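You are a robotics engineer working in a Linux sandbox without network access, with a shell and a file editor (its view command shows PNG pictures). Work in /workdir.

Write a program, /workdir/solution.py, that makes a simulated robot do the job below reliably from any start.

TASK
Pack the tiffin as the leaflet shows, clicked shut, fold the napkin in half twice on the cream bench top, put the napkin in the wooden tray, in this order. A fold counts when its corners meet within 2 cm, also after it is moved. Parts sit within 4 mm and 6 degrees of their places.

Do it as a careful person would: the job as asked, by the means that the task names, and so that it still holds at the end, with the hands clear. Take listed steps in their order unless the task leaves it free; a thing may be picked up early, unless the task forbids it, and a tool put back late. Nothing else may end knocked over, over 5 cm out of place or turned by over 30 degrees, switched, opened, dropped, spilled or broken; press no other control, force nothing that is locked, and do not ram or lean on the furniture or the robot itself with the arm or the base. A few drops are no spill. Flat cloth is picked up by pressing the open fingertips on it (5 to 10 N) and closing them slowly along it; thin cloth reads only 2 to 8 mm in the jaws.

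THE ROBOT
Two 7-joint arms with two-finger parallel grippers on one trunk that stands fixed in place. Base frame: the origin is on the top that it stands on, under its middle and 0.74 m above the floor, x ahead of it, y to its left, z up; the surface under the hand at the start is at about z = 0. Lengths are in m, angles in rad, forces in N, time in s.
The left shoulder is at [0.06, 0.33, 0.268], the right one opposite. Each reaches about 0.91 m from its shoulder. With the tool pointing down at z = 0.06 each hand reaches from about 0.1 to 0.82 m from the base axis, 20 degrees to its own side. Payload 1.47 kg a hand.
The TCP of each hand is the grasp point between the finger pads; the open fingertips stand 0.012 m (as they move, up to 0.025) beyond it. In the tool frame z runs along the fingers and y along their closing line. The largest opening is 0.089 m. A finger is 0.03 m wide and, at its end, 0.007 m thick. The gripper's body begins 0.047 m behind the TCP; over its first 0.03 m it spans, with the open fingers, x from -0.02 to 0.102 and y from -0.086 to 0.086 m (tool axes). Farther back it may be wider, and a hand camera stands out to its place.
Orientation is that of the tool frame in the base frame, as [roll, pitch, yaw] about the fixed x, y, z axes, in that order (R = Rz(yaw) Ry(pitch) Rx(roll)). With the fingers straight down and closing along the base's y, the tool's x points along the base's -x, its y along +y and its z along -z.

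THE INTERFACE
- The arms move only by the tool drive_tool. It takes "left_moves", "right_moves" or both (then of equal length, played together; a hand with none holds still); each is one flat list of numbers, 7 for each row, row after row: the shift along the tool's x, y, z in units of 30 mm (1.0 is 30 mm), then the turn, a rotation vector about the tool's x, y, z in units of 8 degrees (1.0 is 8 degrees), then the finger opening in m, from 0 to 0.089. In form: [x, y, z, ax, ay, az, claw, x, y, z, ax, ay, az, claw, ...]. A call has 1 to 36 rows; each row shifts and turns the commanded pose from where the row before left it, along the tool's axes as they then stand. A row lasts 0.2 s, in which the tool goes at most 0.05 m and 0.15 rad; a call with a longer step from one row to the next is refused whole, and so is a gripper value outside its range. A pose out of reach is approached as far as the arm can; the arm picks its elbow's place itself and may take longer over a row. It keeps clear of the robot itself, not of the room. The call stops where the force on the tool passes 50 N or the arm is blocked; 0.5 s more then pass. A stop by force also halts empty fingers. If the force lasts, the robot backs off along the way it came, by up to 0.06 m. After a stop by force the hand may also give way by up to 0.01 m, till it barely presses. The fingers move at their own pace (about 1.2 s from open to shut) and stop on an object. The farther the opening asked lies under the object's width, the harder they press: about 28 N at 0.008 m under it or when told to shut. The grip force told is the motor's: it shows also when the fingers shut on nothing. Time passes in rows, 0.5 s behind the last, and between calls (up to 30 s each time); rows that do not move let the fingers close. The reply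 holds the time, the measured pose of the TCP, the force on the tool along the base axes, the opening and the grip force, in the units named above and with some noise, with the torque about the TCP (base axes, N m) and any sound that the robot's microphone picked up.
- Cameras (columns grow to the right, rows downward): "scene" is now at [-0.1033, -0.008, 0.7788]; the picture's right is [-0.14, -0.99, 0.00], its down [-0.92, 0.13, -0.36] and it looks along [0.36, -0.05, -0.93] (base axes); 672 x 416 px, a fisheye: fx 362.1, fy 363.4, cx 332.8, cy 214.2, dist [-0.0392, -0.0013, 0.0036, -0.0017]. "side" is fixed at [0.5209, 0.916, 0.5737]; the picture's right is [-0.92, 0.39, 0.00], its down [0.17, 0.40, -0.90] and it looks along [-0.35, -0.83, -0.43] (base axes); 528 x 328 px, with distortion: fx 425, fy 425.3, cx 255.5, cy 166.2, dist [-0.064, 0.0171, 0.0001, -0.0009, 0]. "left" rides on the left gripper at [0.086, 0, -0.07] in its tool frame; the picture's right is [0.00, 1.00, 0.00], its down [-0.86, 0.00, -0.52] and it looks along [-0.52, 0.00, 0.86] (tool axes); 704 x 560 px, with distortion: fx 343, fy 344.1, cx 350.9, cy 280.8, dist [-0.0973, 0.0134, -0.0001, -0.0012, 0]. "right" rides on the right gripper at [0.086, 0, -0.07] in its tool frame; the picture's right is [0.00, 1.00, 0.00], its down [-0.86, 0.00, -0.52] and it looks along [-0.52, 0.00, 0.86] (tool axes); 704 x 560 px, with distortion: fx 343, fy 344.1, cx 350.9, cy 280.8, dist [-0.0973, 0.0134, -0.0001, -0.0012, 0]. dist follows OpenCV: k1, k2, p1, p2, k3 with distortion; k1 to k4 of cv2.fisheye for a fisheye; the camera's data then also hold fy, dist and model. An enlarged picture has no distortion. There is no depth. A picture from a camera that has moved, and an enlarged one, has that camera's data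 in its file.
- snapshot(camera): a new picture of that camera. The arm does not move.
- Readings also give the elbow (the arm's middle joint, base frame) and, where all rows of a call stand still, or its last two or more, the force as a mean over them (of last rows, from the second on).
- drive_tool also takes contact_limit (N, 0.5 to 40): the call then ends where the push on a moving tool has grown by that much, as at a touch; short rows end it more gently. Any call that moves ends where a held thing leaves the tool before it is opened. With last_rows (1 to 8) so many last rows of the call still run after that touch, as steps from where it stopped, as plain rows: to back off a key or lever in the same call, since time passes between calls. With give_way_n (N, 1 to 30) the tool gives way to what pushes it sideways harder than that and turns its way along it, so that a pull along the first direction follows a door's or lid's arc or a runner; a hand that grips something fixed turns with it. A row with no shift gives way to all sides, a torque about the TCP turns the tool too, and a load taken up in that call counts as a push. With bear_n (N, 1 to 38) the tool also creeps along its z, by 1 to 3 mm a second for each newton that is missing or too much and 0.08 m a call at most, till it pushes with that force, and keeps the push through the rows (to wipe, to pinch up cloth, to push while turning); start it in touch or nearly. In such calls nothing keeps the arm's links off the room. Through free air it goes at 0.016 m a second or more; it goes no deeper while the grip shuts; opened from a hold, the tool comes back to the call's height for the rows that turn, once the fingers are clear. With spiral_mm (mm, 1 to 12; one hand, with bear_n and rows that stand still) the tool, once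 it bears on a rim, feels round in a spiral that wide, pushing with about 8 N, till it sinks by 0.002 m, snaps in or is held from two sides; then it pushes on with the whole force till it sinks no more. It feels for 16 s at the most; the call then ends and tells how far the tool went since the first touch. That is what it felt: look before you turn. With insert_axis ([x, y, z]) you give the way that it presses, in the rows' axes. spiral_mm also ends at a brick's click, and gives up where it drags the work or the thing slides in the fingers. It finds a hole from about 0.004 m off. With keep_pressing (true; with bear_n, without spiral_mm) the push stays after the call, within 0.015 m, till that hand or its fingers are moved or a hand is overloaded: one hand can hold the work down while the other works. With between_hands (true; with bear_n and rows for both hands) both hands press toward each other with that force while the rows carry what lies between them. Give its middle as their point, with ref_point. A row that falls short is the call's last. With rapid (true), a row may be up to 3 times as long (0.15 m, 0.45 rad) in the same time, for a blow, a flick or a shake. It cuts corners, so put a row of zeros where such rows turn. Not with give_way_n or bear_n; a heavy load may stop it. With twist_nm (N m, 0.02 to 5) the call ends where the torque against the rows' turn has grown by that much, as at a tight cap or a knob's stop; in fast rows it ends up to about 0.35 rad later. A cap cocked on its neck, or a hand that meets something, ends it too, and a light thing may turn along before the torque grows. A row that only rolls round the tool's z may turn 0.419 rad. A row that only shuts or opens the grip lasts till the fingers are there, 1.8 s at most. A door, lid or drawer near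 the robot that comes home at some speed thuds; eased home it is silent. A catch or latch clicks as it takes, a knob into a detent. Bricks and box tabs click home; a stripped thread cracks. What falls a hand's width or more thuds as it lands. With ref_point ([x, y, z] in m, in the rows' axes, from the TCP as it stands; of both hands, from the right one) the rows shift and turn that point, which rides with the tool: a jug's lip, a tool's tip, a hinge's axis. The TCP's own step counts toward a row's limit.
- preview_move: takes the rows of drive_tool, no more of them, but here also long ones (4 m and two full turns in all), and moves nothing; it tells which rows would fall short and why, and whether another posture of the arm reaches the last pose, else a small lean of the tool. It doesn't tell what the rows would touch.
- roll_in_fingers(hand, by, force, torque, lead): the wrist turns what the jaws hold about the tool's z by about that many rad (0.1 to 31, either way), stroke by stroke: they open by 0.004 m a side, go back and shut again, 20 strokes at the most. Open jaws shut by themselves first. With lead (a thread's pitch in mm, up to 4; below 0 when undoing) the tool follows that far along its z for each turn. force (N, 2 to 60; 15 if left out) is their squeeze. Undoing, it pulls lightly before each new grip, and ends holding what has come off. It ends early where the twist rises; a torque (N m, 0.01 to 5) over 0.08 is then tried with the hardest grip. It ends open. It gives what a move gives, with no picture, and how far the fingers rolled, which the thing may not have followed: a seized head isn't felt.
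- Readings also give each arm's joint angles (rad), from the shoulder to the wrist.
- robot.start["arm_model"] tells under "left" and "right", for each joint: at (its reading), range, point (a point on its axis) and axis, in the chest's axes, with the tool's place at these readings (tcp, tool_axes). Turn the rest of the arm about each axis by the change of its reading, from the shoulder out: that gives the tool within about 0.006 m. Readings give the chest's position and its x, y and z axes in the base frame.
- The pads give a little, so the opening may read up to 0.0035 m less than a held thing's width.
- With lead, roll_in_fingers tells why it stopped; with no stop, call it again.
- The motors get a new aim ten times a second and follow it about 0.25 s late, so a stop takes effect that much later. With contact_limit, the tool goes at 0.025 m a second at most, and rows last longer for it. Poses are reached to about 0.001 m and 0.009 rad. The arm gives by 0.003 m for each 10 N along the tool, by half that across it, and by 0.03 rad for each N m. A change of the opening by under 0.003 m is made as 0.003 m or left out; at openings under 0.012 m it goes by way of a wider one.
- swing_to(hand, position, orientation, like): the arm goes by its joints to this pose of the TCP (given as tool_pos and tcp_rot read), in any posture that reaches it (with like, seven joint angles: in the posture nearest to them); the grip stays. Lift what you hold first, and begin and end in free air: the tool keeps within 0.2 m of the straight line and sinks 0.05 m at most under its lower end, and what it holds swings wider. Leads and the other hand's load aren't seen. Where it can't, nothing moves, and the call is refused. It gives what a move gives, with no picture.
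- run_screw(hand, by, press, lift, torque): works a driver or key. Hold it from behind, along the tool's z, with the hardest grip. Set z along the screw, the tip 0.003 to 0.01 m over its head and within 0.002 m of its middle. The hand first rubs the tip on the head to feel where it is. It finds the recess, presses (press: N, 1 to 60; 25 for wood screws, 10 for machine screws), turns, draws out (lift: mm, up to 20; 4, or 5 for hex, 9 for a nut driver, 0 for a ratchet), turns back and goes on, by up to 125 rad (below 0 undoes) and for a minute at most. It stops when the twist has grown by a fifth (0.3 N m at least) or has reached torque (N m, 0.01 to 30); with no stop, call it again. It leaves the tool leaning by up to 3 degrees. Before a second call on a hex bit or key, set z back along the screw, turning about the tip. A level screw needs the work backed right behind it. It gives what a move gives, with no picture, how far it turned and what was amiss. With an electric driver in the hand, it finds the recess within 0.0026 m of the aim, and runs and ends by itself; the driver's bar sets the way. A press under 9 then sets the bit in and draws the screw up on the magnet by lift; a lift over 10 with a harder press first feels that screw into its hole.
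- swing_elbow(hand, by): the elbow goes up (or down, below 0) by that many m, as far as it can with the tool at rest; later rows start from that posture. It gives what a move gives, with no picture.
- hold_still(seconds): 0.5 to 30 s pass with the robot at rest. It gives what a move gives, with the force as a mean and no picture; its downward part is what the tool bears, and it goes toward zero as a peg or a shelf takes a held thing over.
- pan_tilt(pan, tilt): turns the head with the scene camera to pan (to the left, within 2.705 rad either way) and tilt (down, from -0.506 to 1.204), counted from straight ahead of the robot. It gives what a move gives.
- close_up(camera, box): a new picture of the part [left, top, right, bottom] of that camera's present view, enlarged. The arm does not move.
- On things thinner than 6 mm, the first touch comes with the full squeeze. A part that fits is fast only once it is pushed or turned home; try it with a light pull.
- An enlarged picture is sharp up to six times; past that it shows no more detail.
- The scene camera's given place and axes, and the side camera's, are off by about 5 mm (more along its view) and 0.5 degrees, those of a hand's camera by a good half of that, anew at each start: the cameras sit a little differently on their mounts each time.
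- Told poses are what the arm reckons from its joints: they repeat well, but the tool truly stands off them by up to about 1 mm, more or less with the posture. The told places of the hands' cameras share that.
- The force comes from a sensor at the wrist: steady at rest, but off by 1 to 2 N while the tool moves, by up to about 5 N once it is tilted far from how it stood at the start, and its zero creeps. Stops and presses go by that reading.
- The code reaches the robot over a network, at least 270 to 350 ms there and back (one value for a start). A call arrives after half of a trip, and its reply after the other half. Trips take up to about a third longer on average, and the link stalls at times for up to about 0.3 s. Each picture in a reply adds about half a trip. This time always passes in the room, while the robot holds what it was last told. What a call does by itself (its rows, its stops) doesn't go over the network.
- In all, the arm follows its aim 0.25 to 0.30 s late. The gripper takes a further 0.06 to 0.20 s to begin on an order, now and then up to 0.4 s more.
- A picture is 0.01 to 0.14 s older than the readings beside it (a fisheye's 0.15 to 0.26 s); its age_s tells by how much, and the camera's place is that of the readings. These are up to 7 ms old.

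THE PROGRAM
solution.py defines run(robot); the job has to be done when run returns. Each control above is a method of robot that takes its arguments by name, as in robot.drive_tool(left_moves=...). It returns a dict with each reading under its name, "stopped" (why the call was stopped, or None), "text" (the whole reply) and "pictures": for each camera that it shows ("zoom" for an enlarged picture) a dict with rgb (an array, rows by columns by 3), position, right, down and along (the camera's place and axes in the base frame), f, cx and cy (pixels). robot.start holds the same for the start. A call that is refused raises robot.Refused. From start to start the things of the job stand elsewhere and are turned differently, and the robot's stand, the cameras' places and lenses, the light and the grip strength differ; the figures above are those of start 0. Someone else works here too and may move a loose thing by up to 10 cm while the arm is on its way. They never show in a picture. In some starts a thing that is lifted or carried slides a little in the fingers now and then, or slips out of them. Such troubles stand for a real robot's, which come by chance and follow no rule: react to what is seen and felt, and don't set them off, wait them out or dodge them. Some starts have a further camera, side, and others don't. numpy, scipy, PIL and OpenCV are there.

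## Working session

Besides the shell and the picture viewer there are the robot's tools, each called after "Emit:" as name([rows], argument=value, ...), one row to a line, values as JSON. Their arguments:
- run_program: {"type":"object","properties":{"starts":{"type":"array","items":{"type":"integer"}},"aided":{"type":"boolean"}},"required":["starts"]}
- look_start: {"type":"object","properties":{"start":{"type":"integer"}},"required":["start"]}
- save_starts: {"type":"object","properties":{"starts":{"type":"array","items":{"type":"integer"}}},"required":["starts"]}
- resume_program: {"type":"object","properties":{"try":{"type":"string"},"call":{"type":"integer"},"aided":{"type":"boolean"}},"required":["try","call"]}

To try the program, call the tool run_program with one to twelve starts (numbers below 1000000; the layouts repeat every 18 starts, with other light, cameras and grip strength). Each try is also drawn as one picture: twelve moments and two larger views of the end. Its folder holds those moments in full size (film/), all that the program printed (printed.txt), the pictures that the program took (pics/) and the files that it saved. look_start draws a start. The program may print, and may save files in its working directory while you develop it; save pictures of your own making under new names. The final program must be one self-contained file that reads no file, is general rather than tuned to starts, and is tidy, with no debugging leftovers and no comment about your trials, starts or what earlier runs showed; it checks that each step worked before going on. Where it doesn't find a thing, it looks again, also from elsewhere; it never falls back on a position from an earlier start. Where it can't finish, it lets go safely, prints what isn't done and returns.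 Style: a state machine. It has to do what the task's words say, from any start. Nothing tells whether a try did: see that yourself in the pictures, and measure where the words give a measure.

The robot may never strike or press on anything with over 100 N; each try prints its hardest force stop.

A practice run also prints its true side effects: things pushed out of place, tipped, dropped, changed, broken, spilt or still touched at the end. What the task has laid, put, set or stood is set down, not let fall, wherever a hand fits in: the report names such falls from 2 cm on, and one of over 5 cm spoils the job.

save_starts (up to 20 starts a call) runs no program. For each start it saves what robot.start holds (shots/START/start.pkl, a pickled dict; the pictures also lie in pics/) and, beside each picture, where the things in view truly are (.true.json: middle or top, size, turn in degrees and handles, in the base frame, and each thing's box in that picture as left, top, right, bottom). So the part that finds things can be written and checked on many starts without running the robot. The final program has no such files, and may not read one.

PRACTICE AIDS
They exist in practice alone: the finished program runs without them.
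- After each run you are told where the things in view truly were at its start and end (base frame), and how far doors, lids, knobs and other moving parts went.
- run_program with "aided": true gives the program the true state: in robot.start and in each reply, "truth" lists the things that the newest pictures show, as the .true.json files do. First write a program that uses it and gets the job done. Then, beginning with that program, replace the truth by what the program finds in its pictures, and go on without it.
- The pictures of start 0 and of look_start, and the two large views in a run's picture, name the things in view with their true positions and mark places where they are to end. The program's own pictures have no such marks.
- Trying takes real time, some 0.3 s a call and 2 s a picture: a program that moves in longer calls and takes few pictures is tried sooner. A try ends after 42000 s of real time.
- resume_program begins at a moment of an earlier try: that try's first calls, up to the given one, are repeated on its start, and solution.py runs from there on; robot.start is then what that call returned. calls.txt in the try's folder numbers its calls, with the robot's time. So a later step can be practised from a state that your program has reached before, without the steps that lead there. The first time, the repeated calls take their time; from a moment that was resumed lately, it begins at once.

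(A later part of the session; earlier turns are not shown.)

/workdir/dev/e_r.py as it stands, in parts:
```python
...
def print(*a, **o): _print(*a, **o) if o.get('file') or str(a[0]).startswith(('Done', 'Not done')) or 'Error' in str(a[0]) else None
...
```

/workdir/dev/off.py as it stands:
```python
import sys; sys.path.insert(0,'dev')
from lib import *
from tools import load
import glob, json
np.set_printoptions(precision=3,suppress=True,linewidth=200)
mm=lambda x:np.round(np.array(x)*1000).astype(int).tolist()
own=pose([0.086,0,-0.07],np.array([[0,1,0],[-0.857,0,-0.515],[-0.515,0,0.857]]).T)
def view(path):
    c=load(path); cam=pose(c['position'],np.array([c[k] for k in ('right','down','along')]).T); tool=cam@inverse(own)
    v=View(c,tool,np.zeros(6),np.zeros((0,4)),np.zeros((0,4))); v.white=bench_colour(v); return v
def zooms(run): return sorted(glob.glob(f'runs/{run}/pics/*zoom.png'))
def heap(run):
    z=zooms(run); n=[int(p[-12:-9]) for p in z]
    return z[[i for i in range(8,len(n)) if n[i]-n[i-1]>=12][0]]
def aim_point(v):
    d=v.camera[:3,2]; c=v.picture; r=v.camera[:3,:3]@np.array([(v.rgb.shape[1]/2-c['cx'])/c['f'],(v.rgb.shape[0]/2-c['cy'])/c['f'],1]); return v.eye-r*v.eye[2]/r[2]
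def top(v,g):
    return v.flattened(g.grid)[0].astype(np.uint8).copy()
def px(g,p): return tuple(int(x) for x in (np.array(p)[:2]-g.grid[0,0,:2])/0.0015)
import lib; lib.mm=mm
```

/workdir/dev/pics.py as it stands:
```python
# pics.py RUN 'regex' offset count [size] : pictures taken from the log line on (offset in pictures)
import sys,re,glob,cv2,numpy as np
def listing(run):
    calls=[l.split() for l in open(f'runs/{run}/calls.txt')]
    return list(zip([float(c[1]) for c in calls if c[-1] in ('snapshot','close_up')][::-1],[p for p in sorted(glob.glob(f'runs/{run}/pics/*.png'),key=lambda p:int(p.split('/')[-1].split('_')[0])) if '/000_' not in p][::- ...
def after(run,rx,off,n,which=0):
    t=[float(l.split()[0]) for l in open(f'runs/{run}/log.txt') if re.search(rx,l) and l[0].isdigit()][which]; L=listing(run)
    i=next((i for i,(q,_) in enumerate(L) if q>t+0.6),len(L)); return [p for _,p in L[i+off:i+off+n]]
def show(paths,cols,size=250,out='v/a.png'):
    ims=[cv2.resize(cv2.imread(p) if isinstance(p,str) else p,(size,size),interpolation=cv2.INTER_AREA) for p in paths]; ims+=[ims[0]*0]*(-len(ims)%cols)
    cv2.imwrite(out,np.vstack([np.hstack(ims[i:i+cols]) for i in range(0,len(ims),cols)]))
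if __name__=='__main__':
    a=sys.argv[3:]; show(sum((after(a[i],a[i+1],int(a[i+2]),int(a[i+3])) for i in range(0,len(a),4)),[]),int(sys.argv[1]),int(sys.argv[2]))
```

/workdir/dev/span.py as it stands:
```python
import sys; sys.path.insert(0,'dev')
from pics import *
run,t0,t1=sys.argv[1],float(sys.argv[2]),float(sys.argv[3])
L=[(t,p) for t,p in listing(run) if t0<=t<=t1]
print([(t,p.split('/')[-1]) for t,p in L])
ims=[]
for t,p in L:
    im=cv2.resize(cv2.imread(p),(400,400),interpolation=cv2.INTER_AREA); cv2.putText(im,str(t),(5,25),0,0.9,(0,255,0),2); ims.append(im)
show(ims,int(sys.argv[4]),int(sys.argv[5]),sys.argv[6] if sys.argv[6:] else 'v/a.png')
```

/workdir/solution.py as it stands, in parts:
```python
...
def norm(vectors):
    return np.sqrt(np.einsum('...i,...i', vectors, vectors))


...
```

Emit:
run_program(starts=[233,234,235,236,237,238,239,240,241,242,243,244])

```text
start 233: the program ran to its end; ended at 2766 s after 1024 calls; force stops 0; side effects: napkin is still touched; picture: runs/143_start233/film.png
truly, at the start (base frame, m): tiffin carrier middle [0.309, 0.25, 0.077], turned -102.0 degrees; yellow tin middle [0.417, 0.585, 0.029], turned -90.0 degrees; green tin middle [0.417, 0.465, 0.029], turned -90.0 degrees; red tin middle [0.307, 0.613, 0.029], turned 103.0 degrees; pickle pot middle [0.21, 0.622, 0.022], turned -90.0 degrees; steel cover middle [0.307, 0.505, 0.022], turned -91.0 degrees; tiffin spoon middle [0.159, 0.62, 0.066], turned -90.0 degrees; salt pot middle [0.206, 0.509, 0.027], turned -4.0 degrees; pickle lid middle [0.295, 0.403, 0.016], turned 152.0 degrees; carrying handle middle [0.098, 0.454, 0.012], turned -44.0 degrees; salt lid middle [0.21, 0.427, 0.016], turned 90.0 degrees; napkin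 middle [0.306, 0.07, 0.015], its own corners [[0.288, 0.019, 0.001], [0.206, 0.072, 0.03], [0.262, 0.203, 0.031], [0.458, 0.036, 0.003]], 39% lying open; cream bench top top [0.282, 0.175, 0.0], turned 90.0 degrees; napkin tray top [0.264, -0.183, 0.005], turned -85.0 degrees; leaflet middle [0.555, 0.062, 0.133], turned -91.0 degrees; wooden tray middle [0.264, -0.183, 0.011], turned -85.0 degrees
truly, at the end (base frame, m): tiffin carrier middle [0.357, 0.587, 0.086], turned -180.0 degrees; yellow tin middle [0.368, 0.565, 0.034], turned -149.0 degrees; green tin middle [0.369, 0.565, 0.07], turned -148.0 degrees; red tin middle [0.369, 0.566, 0.106], turned 46.0 degrees; pickle pot middle [0.369, 0.567, 0.102], turned -149.0 degrees; steel cover middle [0.369, 0.567, 0.135], turned -150.0 degrees; tiffin spoon middle [0.299, 0.566, 0.066], turned -90.0 degrees; salt pot middle [0.368, 0.644, 0.031], turned 27.0 degrees; pickle lid middle [0.369, 0.567, 0.112], turned 93.0 degrees; carrying handle middle [0.368, 0.566, 0.173], turned 0.0 degrees; salt lid middle [0.368, 0.644, 0.046], turned -61.0 degrees; napkin middle [0.125, 0.041, 0.006], its own corners [[0.084, -0.024, 0.016], [0.044, -0.022, 0.004], [0.045, -0.012, 0.002], [0.143, 0.003, 0.007]], 25% lying open; cream bench top top [0.282, 0.175, 0.0], turned 90.0 degrees; napkin tray top [0.265, -0.184, 0.005], turned -85.0 degrees
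pack: the red tin met something on its way down
pack: the salt lid is no longer where it was
stow: the corners of the second fold do not meet
check_second_fold: the corners of the second fold do not meet
first_fold: the fingers closed on no cloth
check_second_fold: the corners of the second fold do not meet
first_fold: the hands find no room to take the napkin
first_fold: the hands find no room to take the napkin
first_fold: the napkin does not come to lie flat
first_fold: the napkin does not come to lie flat
first_fold: the napkin does not come to lie flat
first_fold: the napkin does not come to lie flat
first_fold: the napkin does not come to lie flat
first_fold: the napkin does not come to lie flat
first_fold: the napkin does not come to lie flat
first_fold: the napkin does not come to lie flat
Not done: folding the napkin, putting the napkin in the tray

start 234: the program ran to its end; ended at 1225 s after 554 calls; force stops 0; side effects: none; picture: runs/143_start234/film.png
truly, at the start (base frame, m): tiffin carrier middle [0.337, -0.1, 0.077], turned -47.0 degrees; yellow tin middle [0.459, 0.267, 0.029], turned -85.0 degrees; green tin middle [0.467, 0.115, 0.029], turned -90.0 degrees; red tin middle [0.35, 0.235, 0.029], turned -90.0 degrees; pickle pot middle [0.26, 0.272, 0.022], turned -90.0 degrees; steel cover middle [0.35, 0.115, 0.022], turned -90.0 degrees; tiffin spoon middle [0.209, 0.27, 0.066], turned -90.0 degrees; salt pot middle [0.26, 0.208, 0.027], turned -90.0 degrees; pickle lid middle [0.26, 0.145, 0.016], turned 90.0 degrees; carrying handle middle [0.113, 0.155, 0.007], turned -118.0 degrees; salt lid middle [0.26, 0.077, 0.016], turned 90.0 degrees; napkin middle [0.356, -0.279, 0.014], its own corners [[0.338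, -0.331, 0.001], [0.257, -0.278, 0.03], [0.316, -0.133, 0.001], [0.498, -0.3, 0.0]], 40% lying open; cream bench top top [0.332, -0.175, 0.0], turned 90.0 degrees; napkin tray top [0.311, -0.555, 0.005], turned -101.0 degrees; leaflet middle [0.589, -0.278, 0.133], turned -95.0 degrees; yellow t-shirt middle [0.63, 0.28, 0.032], its own corners (two of the hem, then the upper outer ends) [[0.551, 0.275, 0.001], [0.623, 0.283, 0.001], [0.679, 0.181, 0.001], [0.575, 0.356, 0.001]], the middle of its top edge [0.714, 0.257, 0.005], 21% lying open
truly, at the end (base frame, m): tiffin carrier middle [0.413, 0.236, 0.086], turned 180.0 degrees; yellow tin middle [0.422, 0.215, 0.034], turned 140.0 degrees; green tin middle [0.423, 0.214, 0.07], turned 134.0 degrees; red tin middle [0.422, 0.214, 0.106], turned 135.0 degrees; pickle pot middle [0.422, 0.215, 0.103], turned 133.0 degrees; steel cover middle [0.424, 0.215, 0.135], turned 134.0 degrees; tiffin spoon middle [0.355, 0.214, 0.066], turned -90.0 degrees; salt pot middle [0.424, 0.294, 0.031], turned 119.0 degrees; pickle lid middle [0.422, 0.215, 0.112], turned -46.0 degrees; carrying handle middle [0.424, 0.215, 0.173], turned 0.0 degrees; salt lid middle [0.424, 0.294, 0.046], turned -45.0 degrees; napkin middle [0.306, -0.552, 0.008], its own corners [[0.253, -0.472, 0.016], [0.245, -0.471, 0.006], [0.246, -0.468, 0.006], [0.25, -0.467, 0.013]], 26% lying open; cream bench top top [0.332, -0.175, 0.0], turned 90.0 degrees; napkin tray top [0.311, -0.555, 0.005], turned -101.0 degrees
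pack: the green tin met something on its way down
Done.

start 235: the program ran to its end; ended at 1069 s after 517 calls; force stops 0; side effects: none; picture: runs/143_start235/film.png
truly, at the start (base frame, m): tiffin carrier middle [0.271, 0.029, 0.077], turned -91.0 degrees; yellow tin middle [0.462, 0.327, 0.029], turned -92.0 degrees; green tin middle [0.457, 0.207, 0.029], turned -92.0 degrees; red tin middle [0.345, 0.332, 0.029], turned -92.0 degrees; pickle pot middle [0.257, 0.372, 0.022], turned -92.0 degrees; steel cover middle [0.336, 0.185, 0.022], turned 90.0 degrees; tiffin spoon middle [0.206, 0.372, 0.066], turned -92.0 degrees; salt pot middle [0.254, 0.308, 0.027], turned -92.0 degrees; pickle lid middle [0.251, 0.245, 0.016], turned 88.0 degrees; carrying handle middle [0.156, 0.197, 0.014], turned 128.0 degrees; salt lid middle [0.249, 0.177, 0.016], turned 88.0 degrees; napkin middle [0.356, -0.18, 0.014], its own corners [[0.338, -0.231, 0.001], [0.256, -0.178, 0.03], [0.315, -0.033, 0.001], [0.505, -0.216, 0.003]], 41% lying open; cream bench top top [0.332, -0.075, 0.0], turned 90.0 degrees; napkin tray top [0.317, -0.454, 0.005], turned -84.0 degrees; leaflet middle [0.603, -0.175, 0.133], turned -87.0 degrees; yellow chopping board middle [0.345, 0.272, 0.023], turned -92.0 degrees
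truly, at the end (base frame, m): tiffin carrier middle [0.407, 0.33, 0.086], turned 178.0 degrees; yellow tin middle [0.418, 0.307, 0.034], turned 175.0 degrees; green tin middle [0.417, 0.308, 0.07], turned 174.0 degrees; red tin middle [0.416, 0.306, 0.106], turned 176.0 degrees; pickle pot middle [0.415, 0.307, 0.103], turned -169.0 degrees; steel cover middle [0.416, 0.308, 0.135], turned -2.0 degrees; tiffin spoon middle [0.348, 0.312, 0.066], turned -92.0 degrees; salt pot middle [0.42, 0.386, 0.031], turned 70.0 degrees; pickle lid middle [0.415, 0.307, 0.112], turned -3.0 degrees; carrying handle middle [0.417, 0.308, 0.173], turned -3.0 degrees; salt lid middle [0.42, 0.386, 0.046], turned -20.0 degrees; napkin middle [0.314, -0.45, 0.008], its own corners [[0.237, -0.388, 0.011], [0.229, -0.396, 0.006], [0.228, -0.389, 0.006], [0.234, -0.382, 0.008]], 26% lying open; cream bench top top [0.332, -0.075, 0.0], turned 90.0 degrees; napkin tray top [0.317, -0.454, 0.005], turned -84.0 degrees
Done.

start 236: the program ran to its end; ended at 1347 s after 622 calls; force stops 0; side effects: none; picture: runs/143_start236/film.png
truly, at the start (base frame, m): tiffin carrier middle [0.328, 0.181, 0.077], turned -31.0 degrees; yellow tin middle [0.467, 0.535, 0.029], turned -90.0 degrees; green tin middle [0.467, 0.415, 0.029], turned -90.0 degrees; red tin middle [0.35, 0.535, 0.029], turned -90.0 degrees; pickle pot middle [0.26, 0.572, 0.022], turned -90.0 degrees; steel cover middle [0.35, 0.415, 0.022], turned -90.0 degrees; tiffin spoon middle [0.209, 0.57, 0.066], turned -90.0 degrees; salt pot middle [0.26, 0.508, 0.027], turned -90.0 degrees; pickle lid middle [0.26, 0.445, 0.016], turned 90.0 degrees; carrying handle middle [0.17, 0.498,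 0.015], turned 160.0 degrees; salt lid middle [0.26, 0.377, 0.016], turned 90.0 degrees; napkin middle [0.355, 0.018, 0.015], its own corners [[0.338, -0.031, 0.001], [0.257, 0.022, 0.03], [0.317, 0.166, 0.009], [0.483, -0.006, 0.001]], 41% lying open; cream bench top top [0.332, 0.125, 0.0], turned 90.0 degrees; napkin tray top [0.319, -0.227, 0.005], turned -88.0 degrees; leaflet middle [0.598, 0.008, 0.133], turned -87.0 degrees; red tape gun middle [0.241, 0.939, 0.029], turned 10.0 degrees
truly, at the end (base frame, m): tiffin carrier middle [0.413, 0.537, 0.086], turned 180.0 degrees; yellow tin middle [0.422, 0.516, 0.034], turned 122.0 degrees; green tin middle [0.422, 0.515, 0.07], turned 122.0 degrees; red tin middle [0.423, 0.514, 0.106], turned 121.0 degrees; pickle pot middle [0.423, 0.515, 0.103], turned 121.0 degrees; steel cover middle [0.424, 0.516, 0.135], turned 120.0 degrees; tiffin spoon middle [0.354, 0.515, 0.066], turned -90.0 degrees; salt pot middle [0.424, 0.593, 0.031], turned 103.0 degrees; pickle lid middle [0.423, 0.515, 0.112], turned -60.0 degrees; carrying handle middle [0.424, 0.515, 0.173], turned 0.0 degrees; salt lid middle [0.424, 0.593, 0.046], turned -105.0 degrees; napkin middle [0.318, -0.227, 0.008], its own corners [[0.239, -0.166, 0.018], [0.245, -0.159, 0.006], [0.243, -0.157, 0.007], [0.241, -0.157, 0.008]], 26% lying open; cream bench top top [0.332, 0.125, 0.0], turned 90.0 degrees; napkin tray top [0.319, -0.227, 0.005], turned -88.0 degrees
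pack: the yellow tin is no longer where it was
second_fold: the napkin no longer lies as it did
second_fold: the napkin no longer lies as it did
Done.

start 237: the program ran to its end; ended at 1351 s after 604 calls; force stops 0; side effects: none; picture: runs/143_start237/film.png
truly, at the start (base frame, m): tiffin carrier middle [0.334, 0.198, 0.077], turned -71.0 degrees; yellow tin middle [0.467, 0.535, 0.029], turned -90.0 degrees; green tin middle [0.467, 0.415, 0.029], turned -90.0 degrees; red tin middle [0.35, 0.535, 0.029], turned -90.0 degrees; pickle pot middle [0.26, 0.572, 0.022], turned -90.0 degrees; steel cover middle [0.35, 0.415, 0.022], turned -90.0 degrees; tiffin spoon middle [0.209, 0.57, 0.066], turned -90.0 degrees; salt pot middle [0.26, 0.508, 0.027], turned -90.0 degrees; pickle lid middle [0.26, 0.445, 0.016], turned 90.0 degrees; carrying handle middle [0.138, 0.514, 0.007], turned -94.0 degrees; salt lid middle [0.26, 0.377, 0.016], turned 90.0 degrees; napkin middle [0.355, 0.02, 0.015], its own corners [[0.338, -0.031, 0.001], [0.256, 0.022, 0.03], [0.313, 0.161, 0.019], [0.499, -0.002, 0.0]], 39% lying open; cream bench top top [0.332, 0.125, 0.0], turned 90.0 degrees; napkin tray top [0.329, -0.225, 0.005], turned -90.0 degrees; leaflet middle [0.591, 0.012, 0.133], turned -92.0 degrees; red tape gun middle [0.241, 0.939, 0.029], turned 10.0 degrees
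truly, at the end (base frame, m): tiffin carrier middle [0.412, 0.538, 0.086], turned 180.0 degrees; yellow tin middle [0.422, 0.515, 0.034], turned 164.0 degrees; green tin middle [0.423, 0.516, 0.07], turned 164.0 degrees; red tin middle [0.423, 0.516, 0.106], turned 147.0 degrees; pickle pot middle [0.422, 0.515, 0.103], turned -166.0 degrees; steel cover middle [0.423, 0.516, 0.135], turned 165.0 degrees; tiffin spoon middle [0.353, 0.517, 0.066], turned -90.0 degrees; salt pot middle [0.422, 0.593, 0.031], turned 124.0 degrees; pickle lid middle [0.422, 0.515, 0.112], turned -7.0 degrees; carrying handle middle [0.423, 0.516, 0.173], turned 0.0 degrees; salt lid middle [0.422, 0.593, 0.046], turned 180.0 degrees; napkin middle [0.326, -0.24, 0.008], its own corners [[0.25, -0.182, 0.018], [0.248, -0.174, 0.006], [0.246, -0.172, 0.007], [0.249, -0.172, 0.016]], 26% lying open; cream bench top top [0.332, 0.125, 0.0], turned 90.0 degrees; napkin tray top [0.329, -0.225, 0.005], turned -90.0 degrees
pack: the red tin does not sit in its place
pack: the salt pot does not sit in its place
pack: it slipped out of the fingers
Done.

start 238: the program ran to its end; ended at 1225 s after 558 calls; force stops 0; side effects: none; picture: runs/143_start238/film.png
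truly, at the start (base frame, m): tiffin carrier middle [0.328, 0.012, 0.077], turned 55.0 degrees; yellow tin middle [0.467, 0.335, 0.029], turned -90.0 degrees; green tin middle [0.467, 0.215, 0.029], turned -90.0 degrees; red tin middle [0.35, 0.335, 0.029], turned -90.0 degrees; pickle pot middle [0.26, 0.372, 0.022], turned -90.0 degrees; steel cover middle [0.35, 0.215, 0.022], turned -90.0 degrees; tiffin spoon middle [0.209, 0.37, 0.066], turned -90.0 degrees; salt pot middle [0.26, 0.308, 0.027], turned -90.0 degrees; pickle lid middle [0.26, 0.245, 0.016], turned 90.0 degrees; carrying handle middle [0.113, 0.197, 0.007], turned -28.0 degrees; salt lid middle [0.26, 0.177, 0.016], turned 90.0 degrees; napkin middle [0.356, -0.179, 0.015], its own corners [[0.338, -0.231, 0.001], [0.256, -0.178, 0.03], [0.315, -0.034, 0.006], [0.496, -0.2, 0.0]], 40% lying open; cream bench top top [0.332, -0.075, 0.0], turned 90.0 degrees; napkin tray top [0.312, -0.454, 0.005], turned -92.0 degrees; leaflet middle [0.592, -0.15, 0.133], turned -95.0 degrees; yellow chopping board middle [0.352, 0.275, 0.023], turned -90.0 degrees
truly, at the end (base frame, m): tiffin carrier middle [0.415, 0.338, 0.086], turned 179.0 degrees; yellow tin middle [0.426, 0.318, 0.034], turned 16.0 degrees; green tin middle [0.425, 0.317, 0.07], turned 28.0 degrees; red tin middle [0.424, 0.317, 0.106], turned 33.0 degrees; pickle pot middle [0.424, 0.317, 0.103], turned 29.0 degrees; steel cover middle [0.424, 0.316, 0.135], turned 29.0 degrees; tiffin spoon middle [0.357, 0.318, 0.066], turned -91.0 degrees; salt pot middle [0.426, 0.394, 0.031], turned 29.0 degrees; pickle lid middle [0.424, 0.317, 0.112], turned -165.0 degrees; carrying handle middle [0.426, 0.316, 0.173], turned -180.0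 degrees; salt lid middle [0.426, 0.394, 0.046], turned -149.0 degrees; napkin middle [0.307, -0.454, 0.007], its own corners [[0.234, -0.387, 0.019], [0.239, -0.379, 0.006], [0.238, -0.376, 0.007], [0.237, -0.378, 0.013]], 26% lying open; cream bench top top [0.332, -0.075, 0.0], turned 90.0 degrees; napkin tray top [0.312, -0.454, 0.005], turned -92.0 degrees
pack: the yellow tin is no longer where it was
Done.

start 239: the program ran to its end; ended at 1147 s after 555 calls; force stops 0; side effects: none; picture: runs/143_start239/film.png
truly, at the start (base frame, m): tiffin carrier middle [0.271, 0.188, 0.077], turned -104.0 degrees; yellow tin middle [0.459, 0.515, 0.029], turned -94.0 degrees; green tin middle [0.451, 0.395, 0.029], turned -94.0 degrees; red tin middle [0.343, 0.523, 0.029], turned -94.0 degrees; pickle pot middle [0.255, 0.566, 0.022], turned -94.0 degrees; steel cover middle [0.334, 0.403, 0.022], turned -94.0 degrees; tiffin spoon middle [0.204, 0.568, 0.066], turned -94.0 degrees; salt pot middle [0.251, 0.502, 0.027], turned -94.0 degrees; pickle lid middle [0.246, 0.44, 0.016], turned 86.0 degrees; carrying handle middle [0.153, 0.507, 0.014], turned 143.0 degrees; salt lid middle [0.242, 0.372, 0.016], turned 86.0 degrees; napkin middle [0.356, 0.021, 0.014], its own corners [[0.338, -0.031, 0.001], [0.256, 0.022, 0.03], [0.314, 0.165, 0.01], [0.506, -0.016, 0.003]], 42% lying open; cream bench top top [0.332, 0.125, 0.0], turned 90.0 degrees; napkin tray top [0.326, -0.224, 0.005], turned -88.0 degrees; leaflet middle [0.615, 0.078, 0.133], turned -91.0 degrees; wooden tray middle [0.326, -0.224, 0.011], turned -88.0 degrees
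truly, at the end (base frame, m): tiffin carrier middle [0.403, 0.519, 0.086], turned 176.0 degrees; yellow tin middle [0.413, 0.498, 0.034], turned -142.0 degrees; green tin middle [0.413, 0.496, 0.07], turned -144.0 degrees; red tin middle [0.413, 0.496, 0.106], turned -145.0 degrees; pickle pot middle [0.412, 0.496, 0.102], turned -129.0 degrees; steel cover middle [0.413, 0.497, 0.135], turned -144.0 degrees; tiffin spoon middle [0.343, 0.501, 0.066], turned -94.0 degrees; salt pot middle [0.417, 0.575, 0.031], turned -128.0 degrees; pickle lid middle [0.412, 0.496, 0.112], turned 37.0 degrees; carrying handle middle [0.412, 0.497, 0.173], turned -4.0 degrees; salt lid middle [0.417, 0.575, 0.046], turned 52.0 degrees; napkin middle [0.326, -0.223, 0.008], its own corners [[0.255, -0.16, 0.017], [0.25, -0.156, 0.006], [0.247, -0.153, 0.007], [0.252, -0.152, 0.012]], 26% lying open; cream bench top top [0.332, 0.125, 0.0], turned 90.0 degrees; napkin tray top [0.326, -0.224, 0.005], turned -88.0 degrees
pack: the handle is no longer where it was
Done.

start 240: the program ran to its end; ended at 1200 s after 553 calls; force stops 0; side effects: none; picture: runs/143_start240/film.png
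truly, at the start (base frame, m): tiffin carrier middle [0.325, -0.078, 0.077], turned 115.0 degrees; yellow tin middle [0.459, 0.233, 0.029], turned -90.0 degrees; green tin middle [0.458, 0.113, 0.029], turned -90.0 degrees; red tin middle [0.342, 0.266, 0.029], turned 176.0 degrees; pickle pot middle [0.252, 0.271, 0.022], turned -90.0 degrees; steel cover middle [0.341, 0.114, 0.022], turned -90.0 degrees; tiffin spoon middle [0.201, 0.27, 0.066], turned -90.0 degrees; salt pot middle [0.224, 0.213, 0.027], turned 171.0 degrees; pickle lid middle [0.252, 0.144, 0.016], turned 90.0 degrees; carrying handle middle [0.146, 0.168, 0.007], turned 102.0 degrees; salt lid middle [0.251, 0.076, 0.016], turned 90.0 degrees; napkin middle [0.355, -0.281, 0.014], its own corners [[0.338, -0.331, 0.001], [0.257, -0.277, 0.03], [0.315, -0.147, 0.022], [0.478, -0.305, 0.001]], 39% lying open; cream bench top top [0.332, -0.175, 0.0], turned 90.0 degrees; napkin tray top [0.26, -0.611, 0.005], turned -93.0 degrees; yellow chopping board middle [0.344, 0.174, 0.023], turned -90.0 degrees; leaflet middle [0.577, -0.263, 0.133], turned -92.0 degrees
truly, at the end (base frame, m): tiffin carrier middle [0.4, 0.234, 0.086], turned -179.0 degrees; yellow tin middle [0.411, 0.212, 0.034], turned -12.0 degrees; green tin middle [0.412, 0.212, 0.07], turned -13.0 degrees; red tin middle [0.411, 0.212, 0.106], turned -107.0 degrees; pickle pot middle [0.411, 0.213, 0.103], turned -43.0 degrees; steel cover middle [0.41, 0.212, 0.135], turned -13.0 degrees; tiffin spoon middle [0.342, 0.211, 0.066], turned -89.0 degrees; salt pot middle [0.41, 0.291, 0.031], turned -98.0 degrees; pickle lid middle [0.411, 0.213, 0.112], turned 167.0 degrees; carrying handle middle [0.411, 0.212, 0.173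], turned -180.0 degrees; salt lid middle [0.41, 0.291, 0.046], turned 166.0 degrees; napkin middle [0.264, -0.628, 0.008], its own corners [[0.194, -0.557, 0.017], [0.194, -0.557, 0.006], [0.194, -0.552, 0.007], [0.195, -0.553, 0.011]], 25% lying open; cream bench top top [0.332, -0.175, 0.0], turned 90.0 degrees; napkin tray top [0.26, -0.611, 0.005], turned -93.0 degrees
pack: the yellow tin is no longer where it was
Done.

start 241: the program ran to its end; ended at 1192 s after 570 calls; force stops 0; side effects: none; picture: runs/143_start241/film.png
truly, at the start (base frame, m): tiffin carrier middle [0.37, 0.217, 0.077], turned 174.0 degrees; yellow tin middle [0.467, 0.535, 0.029], turned -90.0 degrees; green tin middle [0.466, 0.392, 0.029], turned 170.0 degrees; red tin middle [0.35, 0.535, 0.029], turned -90.0 degrees; pickle pot middle [0.26, 0.572, 0.022], turned -90.0 degrees; steel cover middle [0.35, 0.415, 0.022], turned -90.0 degrees; tiffin spoon middle [0.209, 0.57, 0.066], turned -90.0 degrees; salt pot middle [0.26, 0.508, 0.027], turned -90.0 degrees; pickle lid middle [0.26, 0.445, 0.016], turned 90.0 degrees; carrying handle middle [0.105, 0.463, 0.007], turned -61.0 degrees; salt lid middle [0.236, 0.345, 0.014], turned 68.0 degrees; napkin middle [0.356, 0.02, 0.014], its own corners [[0.338, -0.031, 0.001], [0.256, 0.022, 0.03], [0.316, 0.167, 0.002], [0.502, -0.007, 0.0]], 41% lying open; cream bench top top [0.332, 0.125, 0.0], turned 90.0 degrees; napkin tray top [0.332, -0.26, 0.005], turned -90.0 degrees; leaflet middle [0.598, 0.063, 0.133], turned -93.0 degrees; red tape gun middle [0.241, 0.939, 0.029], turned 10.0 degrees
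truly, at the end (base frame, m): tiffin carrier middle [0.41, 0.533, 0.086], turned 180.0 degrees; yellow tin middle [0.423, 0.51, 0.034], turned -90.0 degrees; green tin middle [0.423, 0.511, 0.07], turned 169.0 degrees; red tin middle [0.423, 0.512, 0.106], turned -92.0 degrees; pickle pot middle [0.422, 0.512, 0.103], turned -90.0 degrees; steel cover middle [0.422, 0.512, 0.135], turned -90.0 degrees; tiffin spoon middle [0.352, 0.513, 0.066], turned -90.0 degrees; salt pot middle [0.421, 0.59, 0.031], turned -1.0 degrees; pickle lid middle [0.422, 0.512, 0.112], turned 90.0 degrees; carrying handle middle [0.421, 0.511, 0.173], turned 180.0 degrees; salt lid middle [0.421, 0.59, 0.046], turned -65.0 degrees; napkin middle [0.328, -0.259, 0.008], its own corners [[0.255, -0.193, 0.01], [0.258, -0.191, 0.006], [0.255, -0.187, 0.007], [0.256, -0.185, 0.011]], 25% lying open; cream bench top top [0.332, 0.125, 0.0], turned 90.0 degrees; napkin tray top [0.332, -0.26, 0.005], turned -90.0 degrees
pack: it slipped out of the fingers
Done.

start 242: the program ran to its end; ended at 1077 s after 506 calls; force stops 0; side effects: none; picture: runs/143_start242/film.png
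truly, at the start (base frame, m): tiffin carrier middle [0.312, 0.247, 0.077], turned 177.0 degrees; yellow tin middle [0.456, 0.579, 0.029], turned -6.0 degrees; green tin middle [0.467, 0.393, 0.029], turned -22.0 degrees; red tin middle [0.337, 0.558, 0.029], turned -2.0 degrees; pickle pot middle [0.251, 0.569, 0.022], turned -88.0 degrees; steel cover middle [0.346, 0.416, 0.022], turned -88.0 degrees; tiffin spoon middle [0.2, 0.566, 0.066], turned -88.0 degrees; salt pot middle [0.253, 0.506, 0.027], turned -88.0 degrees; pickle lid middle [0.255, 0.443, 0.016], turned 92.0 degrees; carrying handle middle [0.112, 0.441, 0.007], turned -34.0 degrees; salt lid middle [0.257, 0.375, 0.016], turned 92.0 degrees; napkin middle [0.356, 0.021, 0.014], its own corners [[0.338, -0.031, 0.001], [0.257, 0.022, 0.03], [0.315, 0.167, 0.001], [0.493, 0.004, 0.0]], 40% lying open; cream bench top top [0.332, 0.125, 0.0], turned 90.0 degrees; napkin tray top [0.315, -0.224, 0.005], turned -90.0 degrees; leaflet middle [0.579, 0.043, 0.133], turned -85.0 degrees; wooden tray middle [0.315, -0.224, 0.011], turned -90.0 degrees
truly, at the end (base frame, m): tiffin carrier middle [0.401, 0.539, 0.086], turned -178.0 degrees; yellow tin middle [0.414, 0.517, 0.034], turned -5.0 degrees; green tin middle [0.414, 0.518, 0.07], turned -20.0 degrees; red tin middle [0.414, 0.518, 0.106], turned 1.0 degrees; pickle pot middle [0.414, 0.518, 0.102], turned -86.0 degrees; steel cover middle [0.412, 0.518, 0.135], turned -85.0 degrees; tiffin spoon middle [0.343, 0.516, 0.066], turned -88.0 degrees; salt pot middle [0.409, 0.596, 0.031], turned -86.0 degrees; pickle lid middle [0.414, 0.518, 0.112], turned 94.0 degrees; carrying handle middle [0.412, 0.518, 0.173], turned 2.0 degrees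; salt lid middle [0.409, 0.596, 0.046], turned 94.0 degrees; napkin middle [0.311, -0.222, 0.008], its own corners [[0.236, -0.161, 0.019], [0.237, -0.154, 0.006], [0.235, -0.151, 0.007], [0.234, -0.152, 0.013]], 26% lying open; cream bench top top [0.332, 0.125, 0.0], turned 90.0 degrees; napkin tray top [0.315, -0.224, 0.005], turned -90.0 degrees
Done.

start 243: the program ran to its end; ended at 1178 s after 544 calls; force stops 0; side effects: none; picture: runs/143_start243/film.png
truly, at the start (base frame, m): tiffin carrier middle [0.364, 0.214, 0.077], turned -26.0 degrees; yellow tin middle [0.469, 0.535, 0.029], turned -92.0 degrees; green tin middle [0.466, 0.415, 0.029], turned -92.0 degrees; red tin middle [0.341, 0.537, 0.029], turned 170.0 degrees; pickle pot middle [0.264, 0.578, 0.022], turned -92.0 degrees; steel cover middle [0.347, 0.408, 0.022], turned -96.0 degrees; tiffin spoon middle [0.213, 0.578, 0.066], turned -92.0 degrees; salt pot middle [0.262, 0.514, 0.027], turned -92.0 degrees; pickle lid middle [0.249, 0.455, 0.016], turned -157.0 degrees; carrying handle middle [0.094, 0.494, 0.007], turned -125.0 degrees; salt lid middle [0.257, 0.383, 0.016], turned 88.0 degrees; napkin middle [0.355, 0.021, 0.014], its own corners [[0.338, -0.031, 0.001], [0.256, 0.022, 0.03], [0.311, 0.161, 0.015], [0.498, 0.0, 0.0]], 40% lying open; cream bench top top [0.332, 0.125, 0.0], turned 90.0 degrees; napkin tray top [0.308, -0.254, 0.005], turned -102.0 degrees; leaflet middle [0.586, 0.005, 0.133], turned -89.0 degrees; red tape gun middle [0.241, 0.939, 0.029], turned 10.0 degrees
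truly, at the end (base frame, m): tiffin carrier middle [0.417, 0.537, 0.086], turned 178.0 degrees; yellow tin middle [0.425, 0.516, 0.034], turned 117.0 degrees; green tin middle [0.425, 0.514, 0.07], turned 117.0 degrees; red tin middle [0.426, 0.515, 0.106], turned 16.0 degrees; pickle pot middle [0.426, 0.515, 0.102], turned 102.0 degrees; steel cover middle [0.426, 0.516, 0.135], turned 111.0 degrees; tiffin spoon middle [0.357, 0.519, 0.066], turned -92.0 degrees; salt pot middle [0.43, 0.594, 0.031], turned 101.0 degrees; pickle lid middle [0.426, 0.515, 0.112], turned 51.0 degrees; carrying handle middle [0.426, 0.515, 0.173], turned -2.0 degrees; salt lid middle [0.43, 0.594, 0.046], turned -125.0 degrees; napkin middle [0.306, -0.252, 0.008], its own corners [[0.249, -0.171, 0.017], [0.251, -0.169, 0.006], [0.246, -0.166, 0.007], [0.247, -0.166, 0.012]], 26% lying open; cream bench top top [0.332, 0.125, 0.0], turned 90.0 degrees; napkin tray top [0.308, -0.254, 0.005], turned -102.0 degrees
Done.

start 244: the program ran to its end; ended at 1174 s after 556 calls; force stops 0; side effects: none; picture: runs/143_start244/film.png
truly, at the start (base frame, m): tiffin carrier middle [0.357, 0.014, 0.077], turned -10.0 degrees; yellow tin middle [0.46, 0.382, 0.029], turned 92.0 degrees; green tin middle [0.449, 0.24, 0.029], turned 91.0 degrees; red tin middle [0.348, 0.334, 0.029], turned -89.0 degrees; pickle pot middle [0.258, 0.37, 0.022], turned -89.0 degrees; steel cover middle [0.349, 0.214, 0.022], turned -89.0 degrees; tiffin spoon middle [0.207, 0.368, 0.066], turned -89.0 degrees; salt pot middle [0.258, 0.306, 0.027], turned -89.0 degrees; pickle lid middle [0.259, 0.243, 0.016], turned 91.0 degrees; carrying handle middle [0.129, 0.197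, 0.007], turned 31.0 degrees; salt lid middle [0.217, 0.157, 0.016], turned -63.0 degrees; napkin middle [0.356, -0.18, 0.014], its own corners [[0.338, -0.231, 0.001], [0.256, -0.178, 0.03], [0.312, -0.037, 0.012], [0.507, -0.213, 0.0]], 41% lying open; cream bench top top [0.332, -0.075, 0.0], turned 90.0 degrees; napkin tray top [0.308, -0.428, 0.005], turned -84.0 degrees; leaflet middle [0.599, -0.186, 0.133], turned -89.0 degrees; yellow chopping board middle [0.351, 0.274, 0.023], turned -89.0 degrees
truly, at the end (base frame, m): tiffin carrier middle [0.409, 0.337, 0.086], turned -180.0 degrees; yellow tin middle [0.418, 0.316, 0.034], turned -58.0 degrees; green tin middle [0.418, 0.315, 0.07], turned -60.0 degrees; red tin middle [0.419, 0.313, 0.106], turned 120.0 degrees; pickle pot middle [0.419, 0.314, 0.103], turned 120.0 degrees; steel cover middle [0.419, 0.314, 0.135], turned 121.0 degrees; tiffin spoon middle [0.35, 0.315, 0.067], turned -89.0 degrees; salt pot middle [0.419, 0.394, 0.031], turned 45.0 degrees; pickle lid middle [0.419, 0.314, 0.112], turned -89.0 degrees; carrying handle middle [0.42, 0.315, 0.173], turned 0.0 degrees; salt lid middle [0.419, 0.394, 0.046], turned 146.0 degrees; napkin middle [0.303, -0.443, 0.008], its own corners [[0.222, -0.391, 0.018], [0.217, -0.388, 0.006], [0.215, -0.385, 0.007], [0.216, -0.383, 0.01]], 26% lying open; cream bench top top [0.332, -0.075, 0.0], turned 90.0 degrees; napkin tray top [0.308, -0.428, 0.005], turned -84.0 degrees
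pack: it slipped out of the fingers
pack: it slipped out of the fingers
Done.
```

```bash
cd /workdir; python3 - <<'E'
import numpy as np
C={234:[[253,-472,16],[245,-471,6],[246,-468,6],[250,-467,13]],235:[[237,-388,11],[229,-396,6],[228,-389,6],[234,-382,8]],236:[[239,-166,18],[245,-159,6],[243,-157,7],[241,-157,8]],237:[[250,-182,18],[248,-174,6],[246,-172,7],[249,-172,16]],238:[[234,-387,19],[239,-379,6],[238,-376,7],[237,-378,13]],239:[[255,-160,17],[250,-156,6],[247,-153,7],[252,-152,12]],240:[[194,-557,17],[194,-557,6],[194,-552,7],[195,-553,11]],241:[[255,-193,10],[258,-191,6],[255,-187,7],[256,-185,11]],242:[[236,-161,19],[237,-154,6],[235,-151,7],[234,-152,13]],243:[[249,-171,17],[251,-169,6],[246,-166,7],[247,-166,12]],244:[[222,-391,18],[217,-388,6],[215,-385,7],[216,-383,10]]}
print({k:round(float(np.linalg.norm(np.array(c)[:,None]-c,axis=2).max()),1) for k,c in C.items()})
E
cat dev/t90.py | head -20; python3 dev/span.py 143_start233 960 1200 5 300 v/b.png
```

```text
{234: 12.8, 235: 15.0, 236: 15.1, 237: 15.4, 238: 16.8, 239: 14.6, 240: 11.2, 241: 8.1, 242: 15.7, 243: 11.6, 244: 14.4}
from off import *
from pics import listing, show
run=sys.argv[1]; L=listing(run); ims=[]
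for i,(t,p) in enumerate(L):
    if i<int(sys.argv[2]) or len(ims)>=int(sys.argv[3]): continue
    v=view(p)
    if v.eye[2]<0.33: continue
    g=Gingham(v,aim_point(v),0.24); im=top(v,g)
    for c in g.corners:
        o=px(g,place_of(c.pose)); cv2.line(im,o,px(g,apply(c.pose,0.04*X)),(0,0,255),2); cv2.line(im,o,px(g,apply(c.pose,0.04*Y)),(0,200,0),2)
        cv2.putText(im,c.hems[0][0]+c.hems[1][0]+f'{c.score:.1f}',o,0,0.45,(0,0,0),1)
    cv2.putText(im,f'{i} p{len(g.pairs())}',(4,16),0,0.6,(0,0,0),2)
    ims.append(im[...,::-1])
show(ims,5,300)
[(1005.7, '551_zoom.png'), (1057.0, '563_zoom.png'), (1057.6, '564_zoom.png'), (1100.0, '579_zoom.png'), (1110.1, '585_zoom.png'), (1110.6, '586_zoom.png'), (1127.1, '593_zoom.png'), (1178.6, '615_zoom.png'), (1184.1, '618_zoom.png')]
```

View /workdir/runs/143_start233/film.png

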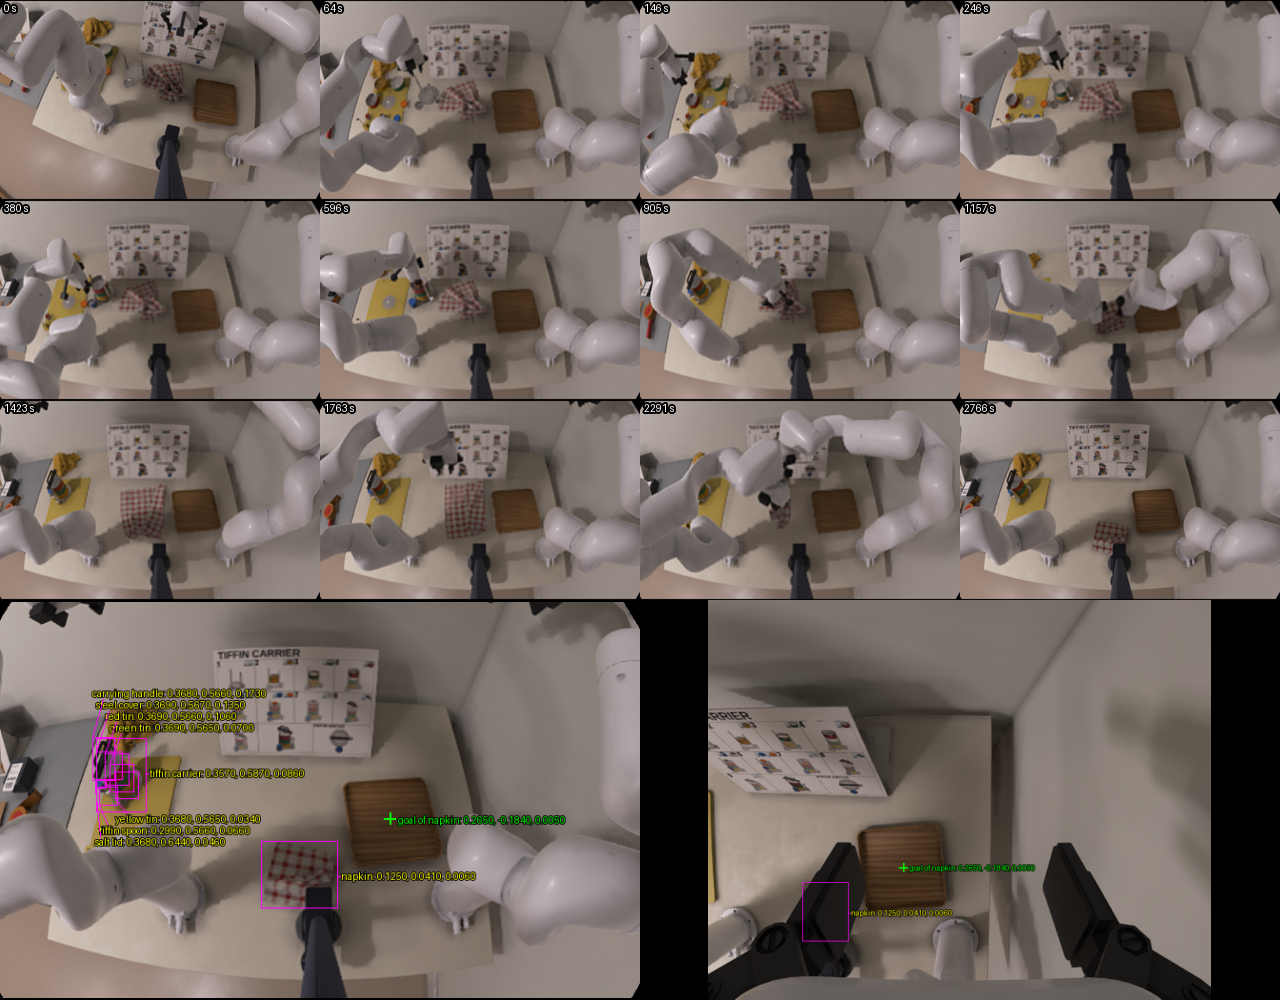

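View /workdir/v/b.png

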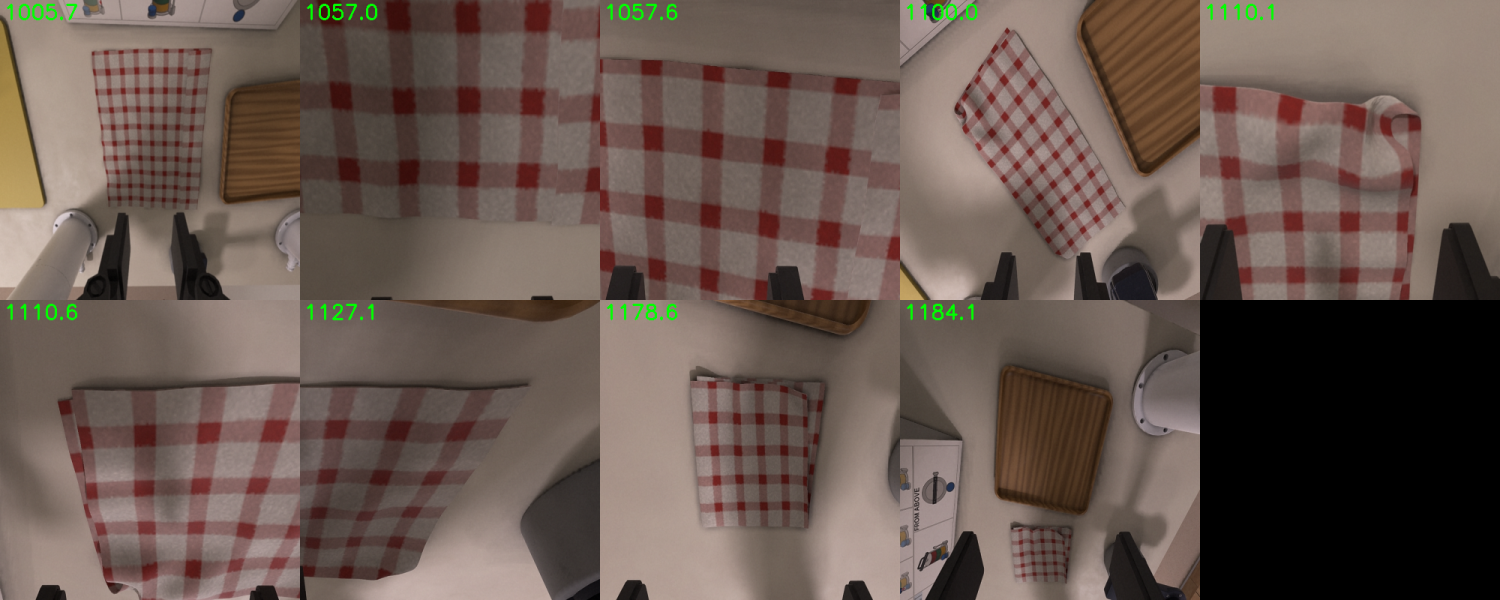

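```bash
cd /workdir; cmp solution.py runs/143_start244/solution.py && echo same; python3 - <<'E'
import cv2,glob,numpy as np
ims=[]
for s in range(234,245):
    im=cv2.imread(sorted(glob.glob(f'runs/143_start{s}/film/*.png'))[-1]); im=cv2.resize(im,(520,322),interpolation=cv2.INTER_AREA); cv2.putText(im,str(s),(5,25),0,0.8,(0,255,0),2); ims.append(im)
ims.append(ims[0]*0); cv2.imwrite('v/a.png',np.vstack([np.hstack(ims[i:i+3]) for i in range(0,12,3)]))
E
```

```text
same
```

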